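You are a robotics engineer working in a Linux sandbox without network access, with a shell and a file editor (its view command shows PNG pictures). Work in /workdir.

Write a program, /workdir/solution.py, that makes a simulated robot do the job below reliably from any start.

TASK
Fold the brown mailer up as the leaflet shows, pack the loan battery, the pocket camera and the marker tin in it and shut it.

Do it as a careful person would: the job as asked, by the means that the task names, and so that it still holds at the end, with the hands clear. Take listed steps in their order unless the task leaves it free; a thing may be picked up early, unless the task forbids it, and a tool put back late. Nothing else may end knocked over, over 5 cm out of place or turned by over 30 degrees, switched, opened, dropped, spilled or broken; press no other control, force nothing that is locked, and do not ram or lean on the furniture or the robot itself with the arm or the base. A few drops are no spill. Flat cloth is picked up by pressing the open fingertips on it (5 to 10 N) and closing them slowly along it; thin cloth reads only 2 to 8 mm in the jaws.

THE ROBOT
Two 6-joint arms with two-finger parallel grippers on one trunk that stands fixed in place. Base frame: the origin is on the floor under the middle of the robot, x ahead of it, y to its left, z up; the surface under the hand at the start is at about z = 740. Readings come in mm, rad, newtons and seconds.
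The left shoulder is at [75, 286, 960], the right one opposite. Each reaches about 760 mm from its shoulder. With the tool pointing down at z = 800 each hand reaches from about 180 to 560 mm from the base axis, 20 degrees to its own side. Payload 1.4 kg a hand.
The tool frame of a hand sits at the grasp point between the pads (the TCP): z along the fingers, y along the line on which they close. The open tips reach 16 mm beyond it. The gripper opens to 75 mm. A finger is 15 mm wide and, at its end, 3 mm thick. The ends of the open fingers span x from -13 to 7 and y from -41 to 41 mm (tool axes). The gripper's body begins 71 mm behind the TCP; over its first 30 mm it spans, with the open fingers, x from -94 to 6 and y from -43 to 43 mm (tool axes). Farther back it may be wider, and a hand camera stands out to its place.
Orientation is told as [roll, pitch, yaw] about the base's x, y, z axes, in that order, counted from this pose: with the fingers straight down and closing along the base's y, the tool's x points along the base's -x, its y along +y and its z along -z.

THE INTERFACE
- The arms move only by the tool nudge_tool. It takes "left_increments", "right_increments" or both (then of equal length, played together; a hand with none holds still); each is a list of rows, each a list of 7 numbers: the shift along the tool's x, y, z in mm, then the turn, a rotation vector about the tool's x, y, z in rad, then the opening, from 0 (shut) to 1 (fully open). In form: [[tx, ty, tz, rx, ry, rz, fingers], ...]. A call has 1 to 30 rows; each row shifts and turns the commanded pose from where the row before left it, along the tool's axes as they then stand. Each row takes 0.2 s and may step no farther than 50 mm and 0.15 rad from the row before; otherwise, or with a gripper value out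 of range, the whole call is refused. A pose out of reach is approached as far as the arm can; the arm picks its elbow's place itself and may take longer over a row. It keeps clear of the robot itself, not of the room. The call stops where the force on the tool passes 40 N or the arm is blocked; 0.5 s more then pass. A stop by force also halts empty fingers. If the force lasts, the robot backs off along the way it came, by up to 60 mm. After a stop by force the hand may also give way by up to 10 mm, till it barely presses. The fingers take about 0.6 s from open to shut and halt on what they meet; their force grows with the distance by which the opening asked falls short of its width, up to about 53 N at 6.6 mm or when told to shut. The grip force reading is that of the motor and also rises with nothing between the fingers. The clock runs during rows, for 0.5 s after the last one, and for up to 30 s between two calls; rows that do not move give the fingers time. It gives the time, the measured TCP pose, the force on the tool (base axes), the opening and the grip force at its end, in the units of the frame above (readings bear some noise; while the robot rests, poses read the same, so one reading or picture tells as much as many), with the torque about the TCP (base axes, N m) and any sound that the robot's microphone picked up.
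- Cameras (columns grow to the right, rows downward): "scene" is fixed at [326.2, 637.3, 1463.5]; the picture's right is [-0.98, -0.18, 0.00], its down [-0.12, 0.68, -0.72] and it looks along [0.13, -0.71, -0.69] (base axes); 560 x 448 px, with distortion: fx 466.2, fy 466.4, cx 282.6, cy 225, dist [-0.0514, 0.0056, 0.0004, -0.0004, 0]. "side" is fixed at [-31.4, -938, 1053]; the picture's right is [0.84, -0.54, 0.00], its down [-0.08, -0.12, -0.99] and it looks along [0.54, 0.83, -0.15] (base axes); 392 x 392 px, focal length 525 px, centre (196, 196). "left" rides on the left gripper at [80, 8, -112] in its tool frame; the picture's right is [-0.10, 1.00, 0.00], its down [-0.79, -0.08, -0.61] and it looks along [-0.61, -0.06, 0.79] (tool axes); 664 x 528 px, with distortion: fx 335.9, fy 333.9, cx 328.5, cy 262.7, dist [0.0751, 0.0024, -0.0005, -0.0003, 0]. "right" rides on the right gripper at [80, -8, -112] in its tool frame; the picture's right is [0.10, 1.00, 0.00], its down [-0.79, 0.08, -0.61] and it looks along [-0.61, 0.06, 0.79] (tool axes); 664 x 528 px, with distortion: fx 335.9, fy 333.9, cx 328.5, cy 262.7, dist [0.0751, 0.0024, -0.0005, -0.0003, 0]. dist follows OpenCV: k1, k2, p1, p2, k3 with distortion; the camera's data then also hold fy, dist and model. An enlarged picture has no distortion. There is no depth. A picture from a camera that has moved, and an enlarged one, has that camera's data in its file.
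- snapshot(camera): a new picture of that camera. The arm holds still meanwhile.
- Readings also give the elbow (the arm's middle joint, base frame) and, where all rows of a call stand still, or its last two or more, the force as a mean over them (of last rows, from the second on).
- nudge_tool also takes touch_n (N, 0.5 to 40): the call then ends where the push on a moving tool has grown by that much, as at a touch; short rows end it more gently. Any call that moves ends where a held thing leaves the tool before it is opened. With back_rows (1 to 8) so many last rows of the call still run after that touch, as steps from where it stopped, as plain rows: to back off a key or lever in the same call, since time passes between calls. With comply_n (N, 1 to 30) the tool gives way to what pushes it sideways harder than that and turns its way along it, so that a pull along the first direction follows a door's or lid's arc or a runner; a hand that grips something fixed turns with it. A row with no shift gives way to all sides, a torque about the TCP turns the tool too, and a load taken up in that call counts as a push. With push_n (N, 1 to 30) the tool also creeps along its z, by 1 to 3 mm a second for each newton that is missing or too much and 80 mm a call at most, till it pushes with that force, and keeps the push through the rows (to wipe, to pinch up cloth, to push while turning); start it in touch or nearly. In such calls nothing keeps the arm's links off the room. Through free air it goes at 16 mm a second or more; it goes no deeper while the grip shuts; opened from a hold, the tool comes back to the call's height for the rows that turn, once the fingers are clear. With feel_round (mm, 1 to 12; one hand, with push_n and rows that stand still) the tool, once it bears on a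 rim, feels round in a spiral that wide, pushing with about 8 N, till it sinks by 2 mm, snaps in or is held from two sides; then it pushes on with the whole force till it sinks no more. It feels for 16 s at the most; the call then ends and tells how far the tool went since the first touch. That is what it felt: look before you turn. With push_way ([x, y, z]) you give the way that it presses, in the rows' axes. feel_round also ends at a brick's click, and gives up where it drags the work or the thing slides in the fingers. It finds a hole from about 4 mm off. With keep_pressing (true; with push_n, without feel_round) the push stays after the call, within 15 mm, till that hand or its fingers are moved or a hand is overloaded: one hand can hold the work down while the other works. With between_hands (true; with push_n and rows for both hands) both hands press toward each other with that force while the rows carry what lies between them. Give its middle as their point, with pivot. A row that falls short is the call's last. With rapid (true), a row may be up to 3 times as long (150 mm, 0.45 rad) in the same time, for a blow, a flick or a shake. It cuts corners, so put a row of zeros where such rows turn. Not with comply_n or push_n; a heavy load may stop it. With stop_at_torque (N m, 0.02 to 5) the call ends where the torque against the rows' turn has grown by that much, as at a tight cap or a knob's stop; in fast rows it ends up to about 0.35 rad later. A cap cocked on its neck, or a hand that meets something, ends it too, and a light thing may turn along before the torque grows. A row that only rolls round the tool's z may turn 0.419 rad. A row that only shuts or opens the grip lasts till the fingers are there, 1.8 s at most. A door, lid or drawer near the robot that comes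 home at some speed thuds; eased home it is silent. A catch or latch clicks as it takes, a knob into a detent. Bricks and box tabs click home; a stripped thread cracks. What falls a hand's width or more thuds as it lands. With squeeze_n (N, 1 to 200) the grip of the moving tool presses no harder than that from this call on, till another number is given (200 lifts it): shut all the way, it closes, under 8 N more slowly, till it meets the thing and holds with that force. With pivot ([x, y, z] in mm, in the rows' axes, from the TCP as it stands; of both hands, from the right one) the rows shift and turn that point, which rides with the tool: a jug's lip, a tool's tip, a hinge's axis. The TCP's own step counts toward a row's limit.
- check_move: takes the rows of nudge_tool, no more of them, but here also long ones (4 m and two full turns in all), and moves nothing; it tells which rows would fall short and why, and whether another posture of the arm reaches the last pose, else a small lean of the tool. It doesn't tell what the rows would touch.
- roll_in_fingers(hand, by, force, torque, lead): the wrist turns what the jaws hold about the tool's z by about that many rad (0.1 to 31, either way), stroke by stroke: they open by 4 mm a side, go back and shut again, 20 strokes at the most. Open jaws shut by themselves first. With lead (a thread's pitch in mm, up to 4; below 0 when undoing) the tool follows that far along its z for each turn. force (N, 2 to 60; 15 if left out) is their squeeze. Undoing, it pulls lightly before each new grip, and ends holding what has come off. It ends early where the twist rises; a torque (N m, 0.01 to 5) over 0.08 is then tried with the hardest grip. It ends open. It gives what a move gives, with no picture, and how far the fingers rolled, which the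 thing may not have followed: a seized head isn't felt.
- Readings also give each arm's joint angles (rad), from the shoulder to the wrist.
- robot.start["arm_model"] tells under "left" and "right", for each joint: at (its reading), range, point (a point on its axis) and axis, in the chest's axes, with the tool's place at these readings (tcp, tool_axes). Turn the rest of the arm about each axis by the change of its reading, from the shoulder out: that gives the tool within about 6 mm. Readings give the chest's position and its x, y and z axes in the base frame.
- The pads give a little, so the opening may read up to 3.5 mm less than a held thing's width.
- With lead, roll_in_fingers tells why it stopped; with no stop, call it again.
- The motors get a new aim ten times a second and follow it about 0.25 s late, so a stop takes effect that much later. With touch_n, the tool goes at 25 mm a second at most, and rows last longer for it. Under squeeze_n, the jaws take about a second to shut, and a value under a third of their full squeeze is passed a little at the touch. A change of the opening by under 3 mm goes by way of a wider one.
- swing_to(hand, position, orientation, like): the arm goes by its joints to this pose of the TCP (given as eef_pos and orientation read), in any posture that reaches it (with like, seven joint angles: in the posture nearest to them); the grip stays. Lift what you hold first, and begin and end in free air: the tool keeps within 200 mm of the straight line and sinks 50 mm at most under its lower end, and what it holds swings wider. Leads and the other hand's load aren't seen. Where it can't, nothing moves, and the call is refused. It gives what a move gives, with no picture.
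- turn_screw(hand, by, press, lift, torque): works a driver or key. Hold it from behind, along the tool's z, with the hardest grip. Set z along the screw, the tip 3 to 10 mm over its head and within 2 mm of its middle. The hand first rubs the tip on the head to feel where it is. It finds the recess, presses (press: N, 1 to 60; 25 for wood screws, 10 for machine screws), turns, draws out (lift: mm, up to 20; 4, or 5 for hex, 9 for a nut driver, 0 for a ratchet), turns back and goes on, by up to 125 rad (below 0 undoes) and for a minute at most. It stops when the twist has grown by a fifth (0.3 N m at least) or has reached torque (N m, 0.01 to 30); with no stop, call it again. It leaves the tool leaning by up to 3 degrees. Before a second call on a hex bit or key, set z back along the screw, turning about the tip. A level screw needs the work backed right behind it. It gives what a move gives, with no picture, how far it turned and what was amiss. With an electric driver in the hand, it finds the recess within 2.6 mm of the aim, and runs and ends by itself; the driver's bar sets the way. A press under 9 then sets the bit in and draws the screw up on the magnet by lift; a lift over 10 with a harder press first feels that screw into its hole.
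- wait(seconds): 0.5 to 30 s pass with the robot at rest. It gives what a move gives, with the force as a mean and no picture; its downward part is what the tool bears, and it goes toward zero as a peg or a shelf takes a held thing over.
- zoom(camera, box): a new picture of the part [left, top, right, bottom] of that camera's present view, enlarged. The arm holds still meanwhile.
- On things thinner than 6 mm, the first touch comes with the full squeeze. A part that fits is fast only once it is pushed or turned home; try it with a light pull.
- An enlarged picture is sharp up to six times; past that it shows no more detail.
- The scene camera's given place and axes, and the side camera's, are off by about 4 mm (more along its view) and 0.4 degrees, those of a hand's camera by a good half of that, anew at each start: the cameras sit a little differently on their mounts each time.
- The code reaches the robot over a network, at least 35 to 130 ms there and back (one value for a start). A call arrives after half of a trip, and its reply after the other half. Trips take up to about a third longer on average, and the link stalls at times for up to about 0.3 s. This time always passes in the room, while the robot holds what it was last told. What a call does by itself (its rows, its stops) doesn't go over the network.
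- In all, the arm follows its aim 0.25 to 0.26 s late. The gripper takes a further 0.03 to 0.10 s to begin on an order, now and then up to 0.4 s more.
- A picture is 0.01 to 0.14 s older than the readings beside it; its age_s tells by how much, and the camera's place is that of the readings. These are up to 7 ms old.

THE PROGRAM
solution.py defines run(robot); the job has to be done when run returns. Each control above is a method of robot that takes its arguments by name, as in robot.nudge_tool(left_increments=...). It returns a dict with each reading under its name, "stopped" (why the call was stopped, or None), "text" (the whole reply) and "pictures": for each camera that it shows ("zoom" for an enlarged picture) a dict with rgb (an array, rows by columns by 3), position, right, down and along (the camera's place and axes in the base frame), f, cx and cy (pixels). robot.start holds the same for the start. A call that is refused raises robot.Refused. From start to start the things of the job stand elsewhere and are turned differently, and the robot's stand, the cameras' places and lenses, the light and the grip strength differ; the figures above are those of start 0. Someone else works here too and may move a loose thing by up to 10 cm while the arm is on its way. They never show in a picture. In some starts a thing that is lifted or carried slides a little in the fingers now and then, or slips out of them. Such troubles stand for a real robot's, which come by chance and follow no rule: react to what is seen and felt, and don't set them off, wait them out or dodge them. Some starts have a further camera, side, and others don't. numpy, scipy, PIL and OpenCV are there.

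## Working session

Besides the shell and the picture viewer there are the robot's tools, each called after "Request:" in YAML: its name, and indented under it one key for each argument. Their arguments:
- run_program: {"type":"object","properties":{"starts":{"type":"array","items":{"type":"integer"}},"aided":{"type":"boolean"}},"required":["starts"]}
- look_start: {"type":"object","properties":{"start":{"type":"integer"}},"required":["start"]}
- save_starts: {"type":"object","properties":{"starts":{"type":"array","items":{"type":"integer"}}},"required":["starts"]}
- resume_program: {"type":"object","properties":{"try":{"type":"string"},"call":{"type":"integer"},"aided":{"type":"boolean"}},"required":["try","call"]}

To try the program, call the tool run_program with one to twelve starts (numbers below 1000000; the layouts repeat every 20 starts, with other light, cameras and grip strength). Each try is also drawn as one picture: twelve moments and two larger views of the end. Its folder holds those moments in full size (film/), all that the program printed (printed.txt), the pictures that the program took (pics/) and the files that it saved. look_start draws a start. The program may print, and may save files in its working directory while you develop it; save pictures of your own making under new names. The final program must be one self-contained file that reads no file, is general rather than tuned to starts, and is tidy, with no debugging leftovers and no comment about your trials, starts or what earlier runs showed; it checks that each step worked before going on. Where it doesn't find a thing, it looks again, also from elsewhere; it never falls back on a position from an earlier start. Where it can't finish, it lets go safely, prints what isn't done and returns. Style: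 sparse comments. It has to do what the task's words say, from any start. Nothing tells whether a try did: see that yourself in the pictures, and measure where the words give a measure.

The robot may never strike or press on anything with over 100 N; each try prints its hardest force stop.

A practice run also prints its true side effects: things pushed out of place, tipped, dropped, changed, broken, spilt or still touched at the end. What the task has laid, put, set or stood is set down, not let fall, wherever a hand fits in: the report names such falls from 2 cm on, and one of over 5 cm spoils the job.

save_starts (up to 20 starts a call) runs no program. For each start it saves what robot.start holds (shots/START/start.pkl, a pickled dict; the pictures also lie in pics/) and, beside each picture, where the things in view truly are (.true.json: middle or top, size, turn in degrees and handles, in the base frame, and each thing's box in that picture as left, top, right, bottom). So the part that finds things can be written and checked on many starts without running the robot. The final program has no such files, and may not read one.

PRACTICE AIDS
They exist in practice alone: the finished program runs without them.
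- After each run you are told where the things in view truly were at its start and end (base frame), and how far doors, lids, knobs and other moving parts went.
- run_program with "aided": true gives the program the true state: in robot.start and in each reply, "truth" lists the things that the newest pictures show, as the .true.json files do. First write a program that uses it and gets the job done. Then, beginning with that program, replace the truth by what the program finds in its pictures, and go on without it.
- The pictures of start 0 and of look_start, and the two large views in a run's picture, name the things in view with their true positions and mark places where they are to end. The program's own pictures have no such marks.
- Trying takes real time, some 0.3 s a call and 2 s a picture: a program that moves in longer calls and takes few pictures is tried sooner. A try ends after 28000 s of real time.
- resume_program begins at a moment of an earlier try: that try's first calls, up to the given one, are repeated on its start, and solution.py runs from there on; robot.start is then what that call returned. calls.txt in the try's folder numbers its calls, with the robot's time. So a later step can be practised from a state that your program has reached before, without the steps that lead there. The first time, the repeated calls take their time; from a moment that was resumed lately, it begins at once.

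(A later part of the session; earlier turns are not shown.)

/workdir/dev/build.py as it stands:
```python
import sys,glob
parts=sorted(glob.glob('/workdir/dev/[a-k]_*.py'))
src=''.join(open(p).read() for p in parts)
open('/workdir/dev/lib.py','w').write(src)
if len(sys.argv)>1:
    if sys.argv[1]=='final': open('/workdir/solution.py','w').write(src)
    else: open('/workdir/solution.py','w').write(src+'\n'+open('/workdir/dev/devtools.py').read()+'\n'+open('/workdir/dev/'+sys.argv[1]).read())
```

View /workdir/pics/m.png

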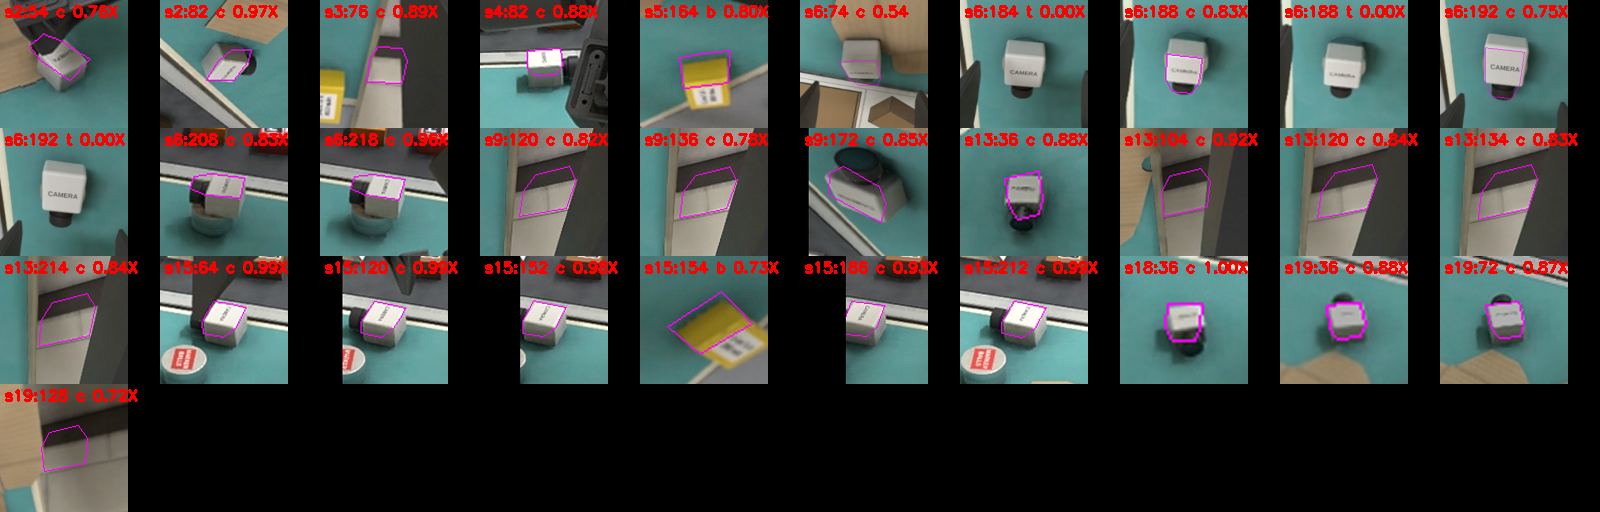

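```bash
cd /workdir/dev && wc -l [a-k]_*.py devtools.py build.py && cat a_kin.py b_model.py
```

```text
  151 a_kin.py
   77 b_model.py
  167 c_vision.py
  239 d_rig.py
   79 e_setup.py
  127 f_track.py
  210 g_bench.py
  326 h_items.py
  319 i_fold.py
   96 j_shut.py
  112 k_job.py
  134 devtools.py
    7 build.py
 2044 total
import numpy as np
import cv2
from scipy.optimize import least_squares
from scipy.spatial.distance import cdist
from scipy.spatial.transform import Rotation

HANDS = ('left', 'right')
SIDE = {'left': 1, 'right': -1}
TABLE = 740.0
UP = np.array([0.0, 0.0, 1.0])
DOWN_AXES = np.diag([-1.0, 1.0, -1.0])
JOINT_ZERO = np.array([0, 0, 1, 1, 1, 0]) * np.pi / 2
STIFFNESS = np.array([80.0, 80, 80, 10, 10, 10])
JOINT_LOW = np.array([-2.583, -1.535, 0.035, -1.535, 0.035, -2.059])
JOINT_HIGH = np.array([3.019, 2.059, 3.054, 1.535, 3.106, 2.059])


# ---------------------------------------------------------------- geometry

def vec(*a):
    return np.array(a, float)


def unit(v):
    v = np.asarray(v, float)
    return v / np.linalg.norm(v)


def rot(v):
    return cv2.Rodrigues(np.asarray(v, float).reshape(3))[0]


def rotvec(R):
    return Rotation.from_matrix(R).as_rotvec()


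def pose(R=None, p=None):
    T = np.eye(4)
    if R is not None:
        T[:3, :3] = R
    if p is not None:
        T[:3, 3] = p
    return T


def inv(T):
    return pose(T[:3, :3].T, -T[:3, :3].T @ T[:3, 3])


def apply(T, p):
    return np.asarray(p, float) @ T[:3, :3].T + T[:3, 3]


def about(point, turn):
    R = rot(turn)
    return pose(R, point - R @ np.asarray(point, float))


def nudged(x):
    return pose(rot(x[3:6]), x[:3])


def difference(T):
    return np.r_[T[:3, 3], cv2.Rodrigues(T[:3, :3])[0].ravel()]


def shifted(T, d):
    return pose(T[:3, :3], T[:3, 3] + d)


def planar(x, y, yaw, z=TABLE):
    return pose(rot([0, 0, yaw]), [x, y, z])


def yaw_of(T):
    return float(np.arctan2(T[1, 0], T[0, 0]))


def wrap(a):
    return (a + np.pi) % (2 * np.pi) - np.pi


def blend(A, B, t):
    return pose(A[:3, :3] @ rot(t * rotvec(A[:3, :3].T @ B[:3, :3])), A[:3, 3] + t * (B[:3, 3] - A[:3, 3]))


def gap(A, B):
    return np.linalg.norm(A[:3, 3] - B[:3, 3]), np.linalg.norm(rotvec(A[:3, :3].T @ B[:3, :3]))


# ---------------------------------------------------------------- arm kinematics

def joint_axes(hand):
    s = SIDE[hand]
    return np.array([[0, 0, -s], [0, 1, 0], [0, 1, 0], [0, 1, 0], [s, 0, 0], [0, 0, s]], float)


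def chain(hand, q, base=np.zeros(6), longer=(0, 0)):
    """Frames of the six joints and of the tool."""
    offsets = ([0, 0, 0], [20, 0, 0], [0, 0, 264 + longer[0]], [245 + longer[1], 0, 60], [0, 0, -74], [0, 0, 0])
    T, frames = shifted(nudged(base), [60, 300 * SIDE[hand], 960]), []
    for offset, turn in zip(offsets, joint_axes(hand) * (q - JOINT_ZERO)[:, None]):
        T = T @ pose(rot(turn), offset)
        frames.append(T)
    return frames + [T @ pose(DOWN_AXES, [-44, 0, -166.3])]


def forward(hand, q):
    return chain(hand, q)[-1]


def jacobian(hand, q, point):
    """How a point of the tool moves with each joint, in mm a radian."""
    frames = chain(hand, q)
    at = apply(frames[-1], point)
    return np.column_stack([np.cross(F[:3, :3] @ axis, at - F[:3, 3]) for F, axis in zip(frames, joint_axes(hand))])


def weight_torques(q):
    """Rough torques of the arm's own weight, in N m."""
    forearm, wrist = q[1] + q[2] - np.pi / 2, q[1] + q[2] + q[3] - np.pi
    hand = -1.3 * np.sin(wrist) + 0.1 * np.cos(wrist)
    elbow = hand + 4.7 * np.cos(forearm) + 1.3 * np.sin(forearm)
    return vec(0, elbow + 7.8 * np.sin(q[1]), elbow, hand, -0.55 * np.cos(wrist) * (q[4] - np.pi / 2), 0)


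def inverse(hand, T):
    """Joint angles for a tool pose, and their least distance from a limit (below 0: out of reach)."""
    s = SIDE[hand]
    w = apply(T, [-44, 0, -166.3]) - [60, 300 * s, 960]
    heading = np.arctan2(w[1], w[0])
    R = rot([0, 0, -heading]) @ T[:3, :3] @ DOWN_AXES
    side = -np.arcsin(np.clip(R[1, 2], -1, 1))
    pitch = np.arctan2(R[0, 2], R[2, 2])
    roll = np.arctan2(R[1, 0], R[1, 1])
    r, h = np.hypot(w[0], w[1]) - 20 + 74 * np.sin(pitch), w[2] + 74 * np.cos(pitch)
    a, b, d = 264.0, np.hypot(245, 60), np.hypot(r, h)
    bend = np.arccos(np.clip((d * d - a * a - b * b) / (2 * a * b), -1, 1))
    q1 = np.arctan2(r, h) - np.arctan2(b * np.sin(bend), a + b * np.cos(bend))
    q2 = bend + np.arctan2(60, 245)
    q = vec(-s * heading, q1, q2, wrap(pitch - q1 - q2 + np.pi), np.pi / 2 + s * side, s * roll)
    return q, min((q - JOINT_LOW).min(), (JOINT_HIGH - q).min(), (a + b - 4 - d) / 100)


def joints_of(reply, hand):
    return np.delete(np.array(reply[hand + '_joint angles'], float), 2)


def reading_of(reply, hand):
    return pose(Rotation.from_euler('xyz', reply[hand + '_orientation']).as_matrix() @ DOWN_AXES,
                reply[hand + '_eef_pos'])


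# ---------------------------------------------------------------- the mailer
# Mailer frame: origin on the table under the middle of the base, u along the front wall, v toward the lid.
# A panel on the +u side is named with '+', its mirror image with '-'.

CARD = 1.6


def symmetric(half):
    return half + [(-u, v) for u, v in half[::-1]]


def make_panels():
    ear = [(93.4, 53.2), (136, 53.2), (140.5, 58), (140.5, 85), (116, 99.5), (93.4, 101)]
    middle = {
        'base': (None, (0, 0), (1, 0), symmetric([(95.7, -51), (95.7, 51)])),
        'front': ('base', (0, -51), (-1, 0), symmetric([(5, -93), (9, -96.5), (10.5, -102.7), (93.4, -102.7), (93.4, -51)])),
        'back': ('base', (0, 51), (1, 0), symmetric([(93.4, 51), (93.4, 102.8)])),
        'lid': ('back', (0, 102.8), (1, 0), symmetric([(87.4, 102.8), (87.4, 202.2)])),
        'tuck': ('lid', (0, 202.2), (1, 0), symmetric([(83.3, 202.2), (83.3, 231), (81, 239), (74, 246.5), (65, 248.9)]))}
    sides = {
        'front ear': ('front', 93.4, [(u, -v) for u, v in ear[::-1]]),
        'back ear': ('back', 93.4, ear),
        'outer': ('base', 95.7, [(95.7, -51.6), (147.7, -51.6), (147.7, 51.6), (95.7, 51.6)]),
        'top': ('outer', 147.7, [(147.7, -48.7), (152.6, -48.5), (152.6, 48.5), (147.7, 48.7)]),
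        'inner': ('top', 152.6, [(152.6, -48.5), (203.3, -45.4), (203.3, 45.4), (152.6, 48.5)]),
        'wing': ('lid', 87.4, [(87.4, 104), (96, 106), (107, 113), (116, 123), (124, 134), (131.4, 147), (131.4, 182),
                               (87.4, 197.6)])}
    panels = {name: (parent, vec(*at, CARD / 2), vec(*axis, 0), np.array(outline, float))
              for name, (parent, at, axis, outline) in middle.items()}
    for s, mark in ((1, '+'), (-1, '-')):
        for name, (parent, u, outline) in sides.items():
            panels[name + mark] = (parent + mark if parent in sides else parent, vec(s * u, 0, CARD / 2), vec(0, -s, 0),
                                   (np.array(outline, float) * [s, 1])[::s])
    return panels


PANELS = make_panels()


def panel_frames(angles):
    """Where each panel lies in the mailer frame, given the crease angles in degrees."""
    frames = {}
    for name, (parent, at, axis, _) in PANELS.items():
        frames[name] = np.eye(4) if parent is None else frames[parent] @ about(at, axis * np.radians(angles.get(name, 0)))
    return frames


def edge_samples(outline, step):
    points, normals = [], []
    for a, b in zip(outline, np.roll(outline, -1, 0)):
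        length = np.linalg.norm(b - a)
        if length > 8:
            d = (b - a) / length
            n = max(1, int((length - 5) / step))
            for t in 2.5 + (np.arange(n) + 0.5) / n * (length - 5):
                points.append([*(a + d * t), 0])
                normals.append([d[1], -d[0], 0])
    return np.array(points), np.array(normals)


def inside(outline, p):
    a, b = outline[:, None], np.roll(outline, -1, 0)[:, None]
    rise = b[..., 1] - a[..., 1]
    cross = a[..., 0] + (p[:, 1] - a[..., 1]) * (b[..., 0] - a[..., 0]) / np.where(rise == 0, 1e-9, rise)
    return (((a[..., 1] > p[:, 1]) != (b[..., 1] > p[:, 1])) & (p[:, 0] < cross)).sum(0) % 2 == 1


def blank_rim():
    parts = [edge_samples(panel[3], 5) for panel in PANELS.values()]
    points, normals = (np.vstack(x) for x in zip(*parts))
    free = ~np.any([inside(panel[3], points + k * normals) for panel in PANELS.values() for k in (1, 6)], 0)
    return points[free] + [0, 0, CARD], normals[free]


RIM, RIM_NORMALS = blank_rim()
```

```bash
cd /workdir/dev && cat c_vision.py d_rig.py
```

```text
# ---------------------------------------------------------------- pictures

MAT_COLOUR = vec(82, 135, 132)


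class View:
    """A picture with its lens and the camera's pose in the base frame."""

    def __init__(self, picture, place=None, gains=1.0):
        self.rgb = picture['rgb'].astype(np.float32) * np.float32(gains) + 1
        self.focal = vec(picture['f'], picture.get('fy', picture['f']))
        self.centre = vec(picture['cx'], picture['cy'])
        self.dist = np.array(picture.get('dist', np.zeros(5)), float)
        u, _, v = np.linalg.svd(np.column_stack([picture['right'], picture['down'], picture['along']]))
        self.given = pose(u @ v, picture['position'])
        self.place = self.given if place is None else place

    def pixels(self, X):
        depth = np.maximum(X[..., 2], 1.0)
        x, y = np.clip(X[..., 0] / depth, -1.6, 1.6), np.clip(X[..., 1] / depth, -1.6, 1.6)
        k1, k2, p1, p2 = self.dist[:4]
        r = x * x + y * y
        d = 1 + k1 * r + k2 * r * r
        return np.stack([x * d + 2 * p1 * x * y + p2 * (r + 2 * x * x),
                         y * d + p1 * (r + 2 * y * y) + 2 * p2 * x * y], -1) * self.focal + self.centre

    def project(self, P):
        return self.pixels(apply(inv(self.place), P))

    def colours(self, uv):
        uv = uv.astype(np.float32)
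        return cv2.remap(self.rgb, uv[..., 0], uv[..., 1], cv2.INTER_LINEAR, borderValue=(1, 1, 1))

    def on_plane(self, uv, z):
        K = np.array([[self.focal[0], 0, self.centre[0]], [0, self.focal[1], self.centre[1]], [0, 0, 1]])
        xy = cv2.undistortPoints(np.array(uv, float).reshape(-1, 1, 2), K, self.dist)[:, 0]
        rays = np.column_stack([xy, np.ones(len(xy))]) @ self.place[:3, :3].T
        return self.place[:3, 3] + rays * ((z - self.place[2, 3]) / rays[:, 2:])

    def profiles(self, T, points, along, outward, reach, step=0.5):
        """Colours across model edges; T takes model points to the camera's frame."""
        uv = self.pixels(apply(T, points))
        t = self.pixels(apply(T, points + 0.5 * along)) - uv
        t /= np.linalg.norm(t, axis=1)[:, None] + 1e-9
        n = np.column_stack([t[:, 1], -t[:, 0]])
        n *= np.where(((self.pixels(apply(T, points + 0.5 * outward)) - uv) * n).sum(1) < 0, -1, 1)[:, None]
        offsets = np.arange(-reach, reach + 0.01, step)
        line = uv[:, None] + n[:, None] * offsets[:, None]
        return uv, n, offsets, sum(self.colours(line + k * t[:, None]) for k in (-1, 0, 1)) / 3


def peaks(score, valid=True):
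    """Sub-sample place and height of each row's highest valid score."""
    rows = np.arange(len(score))
    masked = (score * valid)[:, 1:-1]
    j = masked.argmax(1) + 1
    a, b, c = score[rows, j - 1], score[rows, j], score[rows, j + 1]
    return j + np.clip(0.5 * (a - c) / np.minimum(a - 2 * b + c, -1e-3), -1, 1), masked.max(1)


GRID_STEP = 2.5
GRID = np.stack(np.meshgrid(np.arange(50, 950, GRID_STEP), np.arange(-600, 600, GRID_STEP), [TABLE], indexing='ij'), -1)[:, :, 0]


def from_above(view, height=0.0):
    return view.colours(view.project(GRID + [0, 0, height]))


def tints(rgb):
    return np.log(rgb[..., 0] / rgb[..., 1]), np.log(rgb[..., 2] / rgb[..., 1])


def colour_gains(view):
    """Gains that bring the mat to its known colour."""
    rgb = from_above(view)[(abs(GRID[..., 0] - 500) < 250) & (abs(GRID[..., 1]) < 330)]
    rgb = rgb[rgb[:, 1] > 55]
    red = tints(rgb)[0]
    mat = np.median(rgb[red < np.percentile(red, 6) + 0.12], 0)
    return MAT_COLOUR / mat


def is_mat(rgb):
    red, blue = tints(rgb)
    return (red < -0.28) & (abs(blue) < 0.2) & (rgb[..., 1] > 30)


def is_card(rgb):
    red, blue = tints(rgb)
    return (red > 0.03) & (red < 0.5) & (blue < -0.15) & (blue > -0.55) & (rgb[..., 1] > 35)


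def blank_mask(T, shape, origin, step):
    mask = np.zeros(shape, np.uint8)
    for panel in PANELS.values():
        corners = apply(T, np.column_stack([panel[3], np.zeros(len(panel[3]))]))
        cv2.fillPoly(mask, [np.int32((corners[:, 1::-1] - origin[::-1]) / step * 8)], 1, shift=3)
    return mask


def find_blank(views):
    """Rough pose of the flat blank, and the share of it that shows as card."""
    maps = [from_above(v) for v in views]
    card = np.any([is_card(m) for m in maps], 0)
    evidence = cv2.resize(np.float32(card) - np.any([is_mat(m) for m in maps], 0), None, fx=0.5, fy=0.5,
                          interpolation=cv2.INTER_AREA)
    evidence = cv2.copyMakeBorder(evidence, 56, 56, 56, 56, cv2.BORDER_CONSTANT, value=0)
    best = (-np.inf, None)
    for yaw in np.radians(np.arange(0, 360, 2)):
        mask = blank_mask(planar(0, 0, yaw), (113, 113), vec(-280, -280), 2 * GRID_STEP)
        template = 2 * np.float32(mask) - cv2.dilate(mask, np.ones((9, 9), np.uint8))
        _, score, _, (col, row) = cv2.minMaxLoc(cv2.matchTemplate(evidence, template, cv2.TM_CCORR))
        if score > best[0]:
            best = (score, planar(*(GRID[2 * row, 2 * col, :2] + GRID_STEP / 2), yaw))
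    return best[1], card[blank_mask(best[1], card.shape, GRID[0, 0, :2], GRID_STEP) > 0].mean()


def match_rim(view, T, reach):
    uv, n, offsets, rgb = view.profiles(T, RIM, np.cross(RIM_NORMALS, UP), RIM_NORMALS, reach + 4)
    red = rgb[..., 0]
    at, height = peaks(red[:, 6:-10] - red[:, 10:-6], is_card(rgb[:, :-16]) & is_mat(rgb[:, 16:]))
    good = height > 8
    return RIM[good], (uv + n * (offsets[8] + 0.5 * at)[:, None])[good], n[good]


def fit_blank(view, blank, first_reach=50):
    """The flat blank's pose in the camera's frame with its covariance, or None."""
    T = inv(view.place) @ blank
    for reach in [r for r in (50, 40, 25, 12, 6, 3, 3) if r <= first_reach]:
        points, seen, n = match_rim(view, T, reach)
        if len(points) < 30:
            return None

        def misses(x):
            return np.r_[((view.pixels(apply(nudged(x) @ T, points)) - seen) * n).sum(1), x[:3] * reach / 100, x[3:] * reach * 2]
        fit = least_squares(misses, np.zeros(6), loss='cauchy', f_scale=reach / 6, x_scale=[1, 1, 1, .005, .005, .005])
        T = nudged(fit.x) @ T
    if (abs(fit.fun[:-6]) < 0.7).sum() < max(30, 0.7 * len(points)):
        return None
    return T, np.linalg.inv(fit.jac.T @ fit.jac) * 0.5 ** 2


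FINGER_EDGES = (((6, 3.8, 12), (6, 7.7, -10), 10, (0, 1, 0)), ((6, 9.9, -16), (6, 19.9, -40), 8, (0, 1, 0)),
                ((-10, 0.45, 12), (-26, 1.15, -4), 8, (0, -1, 0)), ((-34, 1.9, -12), (-54, 3.7, -32), 8, (0, -1, 0)),
                ((6, 0.6, 15.6), (6, 1.4, 15.6), 3, (0, 0, 1)))


def fit_mount(views, mount):
    """The hand camera's pose in the tool frame, from the outline of the open fingers; None if they don't show."""
    rows = [(np.add(p, (0, 37.5, 0)) * [1, s, 1], unit(np.subtract(b, a)) * [1, s, 1], np.multiply(out, [1, s, 1]))
            for s in (1, -1) for a, b, count, out in FINGER_EDGES for p in np.linspace(a, b, count)]
    points, along, outward = (np.array(x) for x in zip(*rows))
    for reach in (22, 16, 12, 8, 5, 3, 2):
        found = []
        for view in views:
            uv, n, offsets, rgb = view.profiles(inv(mount), points, along, outward, reach + 1)
            bright = np.minimum(rgb.max(2), 150)
            at, height = peaks(bright[:, 4:] - bright[:, :-4])
            found.append([x[height > 20] for x in (points, uv + n * (offsets[2] + 0.5 * at)[:, None], n)])
        P, seen, n = (np.vstack(x) for x in zip(*found))
        if len(P) < 30:
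            return None
        fit = least_squares(lambda t: np.r_[((views[0].pixels(apply(inv(mount), P - t)) - seen) * n).sum(1), t * 0.02],
                            np.zeros(3), loss='cauchy', f_scale=reach / 6)
        mount = shifted(mount, fit.x)
    return mount if np.median(abs(fit.fun)) < 0.6 else None


# ---------------------------------------------------------------- the two arms

class Unfinished(Exception):
    """The job cannot be finished."""


class Mishap(Exception):
    """A step went wrong; it may be tried again."""


# An arm's errors: joint offsets, tool, base, link lengths, sag under its weight, play in the first joint.
ERROR_SPREAD = np.r_[[0.02, 0.02, 0.02, 0.05, 0.05, 0.05], [1.5] * 3, [0.004] * 3, [5, 5, 3, 0.008, 0.008, 1e-4], [1.5] * 2,
                     [0.001, 0.002, 0.004, 0.004], 0.001]
ERROR_USUAL = np.r_[np.zeros(6), -1, np.zeros(13), [0.0005, 0.002, 0.004, 0.001], -0.0015]
TIP = vec(0, 0, 15.6)
FREE = np.zeros(3)


class Arm:
    """One arm's command and its calibration. Poses are true poses in the base frame unless named otherwise."""
    contact = TIP
    lost = False

    def __init__(self, hand, start):
        self.hand = hand
        self.command = reading_of(start, hand)
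        self.mount = inv(self.command) @ View(start['pictures'][hand]).given
        self.error = ERROR_USUAL.copy()
        self.slack = np.radians([0.15, 0.4, 0.38, 0.3, 0.28, 0.25])
        self.lead = np.zeros(6)
        self.trim = np.zeros(6)
        self.aim = self.q = joints_of(start, hand)
        self.grip = 1.0
        self.push = np.zeros(3)

    def true(self, q, error=None, way=0.0):
        e = self.error if error is None else error
        sag = np.r_[e[24] * way, e[20:24] * (weight_torques(q) - [0, 9, 4, 0, 0, 0])[1:5], 0]
        return chain(self.hand, q + e[:6] + sag, e[12:18], e[18:20])[-1] @ nudged(e[6:12])

    def solve(self, T):
        """Joint readings for a pose, and their margin to the limits."""
        q = inverse(self.hand, T)[0] - self.error[:6]
        for _ in range(3):
            q, margin = inverse(self.hand, T @ inv(self.true(q)) @ forward(self.hand, q))
        return q, margin

    @property
    def way(self):
        return self.lead[0] / self.slack[0]

    @property
    def pose(self):
        return self.true(self.q, way=self.way)

    @property
    def target(self):
        return self.true(self.aim)

    def row(self, T, grip, push):
        """The nudge row to a pose. Each joint's aim leads by its friction, and by what the push at the tips needs."""
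        q = self.solve(T)[0]
        self.lead = np.clip(self.lead + 2 * (q - self.aim), -self.slack, self.slack)
        give = push @ jacobian(self.hand, q, self.contact) / 1000 / STIFFNESS
        command = forward(self.hand, np.clip(q + self.lead + self.trim + give, JOINT_LOW, JOINT_HIGH))
        step = inv(self.command) @ command
        shift, turn = step[:3, 3], rotvec(step[:3, :3])
        share = min(1.0, 49 / (np.linalg.norm(shift) + 1e-9), 0.148 / (np.linalg.norm(turn) + 1e-9))
        self.command = self.command @ pose(rot(share * turn), share * shift)
        self.aim, self.grip, self.push = q, grip, push
        return [float(x) for x in (*(share * shift), *(share * turn), np.clip(grip, 0, 1))]


class Rig:
    def __init__(self, robot):
        self.robot = robot
        self.reply = robot.start
        self.arms = {hand: Arm(hand, robot.start) for hand in HANDS}
        self.gains = {}
        self.sightings, self.places = [], []
        self.clicks = 0
        self.scene = View(robot.start['pictures']['scene']).given
        self.scene_error = np.eye(4)

    def __getitem__(self, hand):
        return self.arms[hand]

    def read(self, reply):
        self.reply = reply
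        self.clicks += 'click' in str(reply.get('heard'))
        for hand, arm in self.arms.items():
            arm.q = (joints_of(reply, hand) + inverse(hand, reading_of(reply, hand))[0]) / 2

    def play(self, paths, **options):
        """Runs lists of (pose, opening, push), one a row."""
        count = max(len(path) for path in paths.values())
        for first in range(0, count, 30):
            rows = {hand + '_increments': [self[hand].row(*path[min(i, len(path) - 1)])
                                           for i in range(first, min(count, first + 30))]
                    for hand, path in paths.items()}
            self.read(self.robot.nudge_tool(**rows, **options))
            for hand, arm in self.arms.items():
                arm.lost |= hand + ' hand out of reach' in self.reply['text']
            if self.reply['stopped']:
                for hand, arm in self.arms.items():
                    arm.command, arm.aim = reading_of(self.reply, hand), arm.q
                    arm.lead, arm.push, arm.lost = np.zeros(6), FREE, True
                raise Mishap(self.reply['stopped'])

    def wait(self, seconds):
        self.read(self.robot.wait(seconds=seconds))

    def settle(self, hand):
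        """In free air: brings the arm to where it was sent, by its readings."""
        arm = self[hand]
        for _ in range(3):
            goal = arm.target
            distance, angle = gap(goal, arm.pose)
            if arm.lost:
                arm.command = forward(hand, arm.q + arm.lead + arm.trim)
            elif distance > 1.5 or angle > 0.015:
                arm.trim = np.clip(arm.trim + arm.aim - arm.q, -0.04, 0.04)
            else:
                return
            note('settle', hand, arm.lost, round(distance, 1))
            arm.aim, arm.lost = arm.q, False
            self.move(hand, goal)

    def line(self, hand, *stops, step=25, turn=0.11):
        """Straight legs through the stops. A stop is a pose, an opening, a push, or a tuple of those."""
        arm = self[hand]
        now, path = [arm.grip, arm.push, arm.target], []
        for stop in stops:
            new = list(now)
            for part in stop if isinstance(stop, tuple) else (stop,):
                new[np.ndim(part)] = part
            distance, angle = gap(now[2], new[2])
            n = int(np.ceil(max(distance / step, angle / turn, abs(new[0] - now[0]) * 3, np.linalg.norm(new[1] - now[1]) / 4, 0.5)))
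            path += [(blend(now[2], new[2], t), now[0] + (new[0] - now[0]) * t, now[1] + (new[1] - now[1]) * t)
                     for t in np.arange(1, n + 1) / n]
            now = new
        return path

    def sweep(self, hand, goal, grip=None, start=None):
        """A path that is straight in the joint angles."""
        arm = self[hand]
        a, b = arm.aim if start is None else arm.solve(start)[0], arm.solve(goal)[0]
        fine = [arm.true(q) for q in np.linspace(a, b, 9)]
        steps = np.array([gap(A, B) for A, B in zip(fine, fine[1:])])
        n = int(np.ceil(8 * (steps / [38, 0.125]).max() + 0.01))
        return [(arm.true(q), arm.grip if grip is None else grip, FREE) for q in np.linspace(a, b, n + 1)[1:]]

    def move(self, hand, *stops, **pace):
        self.play({hand: self.line(hand, *stops, **pace)})

    def force(self, hand):
        return np.array(self.reply[hand + '_contact_force'], float)

    def width(self, hand):
        return self.reply[hand + '_grip_width']

    def grasp(self, hand, squeeze):
        """Shuts the fingers where they are; returns the width of what they hold."""
        self.play({hand: [(self[hand].target, 0.0, FREE)] * 6}, squeeze_n=squeeze)
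        return self.width(hand)

    def look(self, camera, spot=None, radius=None):
        """A picture of a camera; of the scene camera also one that is enlarged round a spot."""
        if spot is None:
            picture = self.robot.snapshot(camera=camera)['pictures'][camera]
        else:
            whole = View(self.robot.start['pictures'][camera], self.scene_error @ self.scene)
            size = vec(*whole.rgb.shape[1::-1]) - 1
            half = size * min(0.5, radius * whole.focal[0] / np.linalg.norm(spot - whole.place[:3, 3]) / size[1])
            middle = np.clip(whole.project(spot), half, size - half)
            picture = self.robot.zoom(camera=camera, box=np.r_[middle - half, middle + half].tolist())['pictures']['zoom']
        if camera not in self.gains:
            self.gains[camera] = colour_gains(View(picture))
        view = View(picture, None, self.gains[camera])
        view.place = self[camera].pose @ self[camera].mount if camera in HANDS else self.scene_error @ view.given
        return view

    def calibrate(self, blank):
        """Fits the arms' errors and the blank's places to all sightings; returns its newest place."""
        n, places = len(ERROR_SPREAD), self.places + [blank]
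        noise = np.diag(np.r_[np.full(3, 0.4), np.full(3, 0.0015)] ** 2)

        def place(index, y):
            return places[index] @ planar(*(y * [8, 8, 0.016]), 0)

        def miss(sighting, y):
            hand, q, way, index, seen, _ = sighting
            camera = self[hand].true(q, ERROR_USUAL + y[:n] * ERROR_SPREAD, way) @ self[hand].mount
            return difference(inv(camera) @ place(index, y[n:]) @ inv(seen))
        x = np.r_[np.concatenate([(self[hand].error - ERROR_USUAL) / ERROR_SPREAD for hand in HANDS]), np.zeros(3 * len(places))]
        for turn in range(5):
            normal, slope, sizes = np.eye(len(x)), x.copy(), []
            for sighting in self.sightings:
                own = np.r_[HANDS.index(sighting[0]) * n + np.arange(n), 2 * n + 3 * sighting[3] + np.arange(3)]
                r = miss(sighting, x[own])
                J = np.column_stack([miss(sighting, x[own] + d) - r for d in 0.01 * np.eye(n + 3)]) / 0.01
                weight = np.linalg.inv(sighting[5] + noise)
                sizes.append(np.sqrt(r @ weight @ r / 6))
                weight /= 1 + (sizes[-1] / 3) ** 2 if turn > 1 else 1
                normal[np.ix_(own, own)] += J.T @ weight @ J
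                slope[own] += J.T @ weight @ r
            x -= np.linalg.solve(normal, slope)
        for hand, y in zip(HANDS, x[:2 * n].reshape(2, n)):
            self[hand].error = ERROR_USUAL + y * ERROR_SPREAD
        note('misfit', len(sizes), np.sort(sizes))
        self.places = [place(i, y) for i, y in enumerate(x[2 * n:].reshape(-1, 3))]
        return self.places[-1]

    def learn_friction(self, hand, samples):
        """Takes the joints' friction and the command's offset from (lead, lag) pairs of free moves."""
        arm = self[hand]
        ways, lags = (np.array(x) for x in zip(*samples))
        for j in range(6):
            A = np.column_stack([ways[:, j], np.ones(len(ways))])
            more, offset = np.linalg.solve(A.T @ A + np.diag([1.5, 0.5]), A.T @ lags[:, j])
            arm.slack[j] = np.clip(arm.slack[j] + more, 0.001, 0.02)
            arm.trim[j] += offset


def tool_axes(z, x):
    z = unit(z)
    x = unit(np.asarray(x, float) - z * np.dot(x, z))
    return np.column_stack([x, np.cross(z, x), z])


def leaning(heading, lean, twist=0.0):
    """Tool axes, in degrees: the fingers lean toward a heading; untwisted, the camera trails that heading."""
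    return rot([0, 0, np.radians(heading)]) @ rot([0, -np.radians(lean), 0]) @ rot([0, 0, np.radians(twist)]) @ DOWN_AXES


def parked(hand):
    return pose(leaning(0, 0), [290, 330 * SIDE[hand], 960])
```

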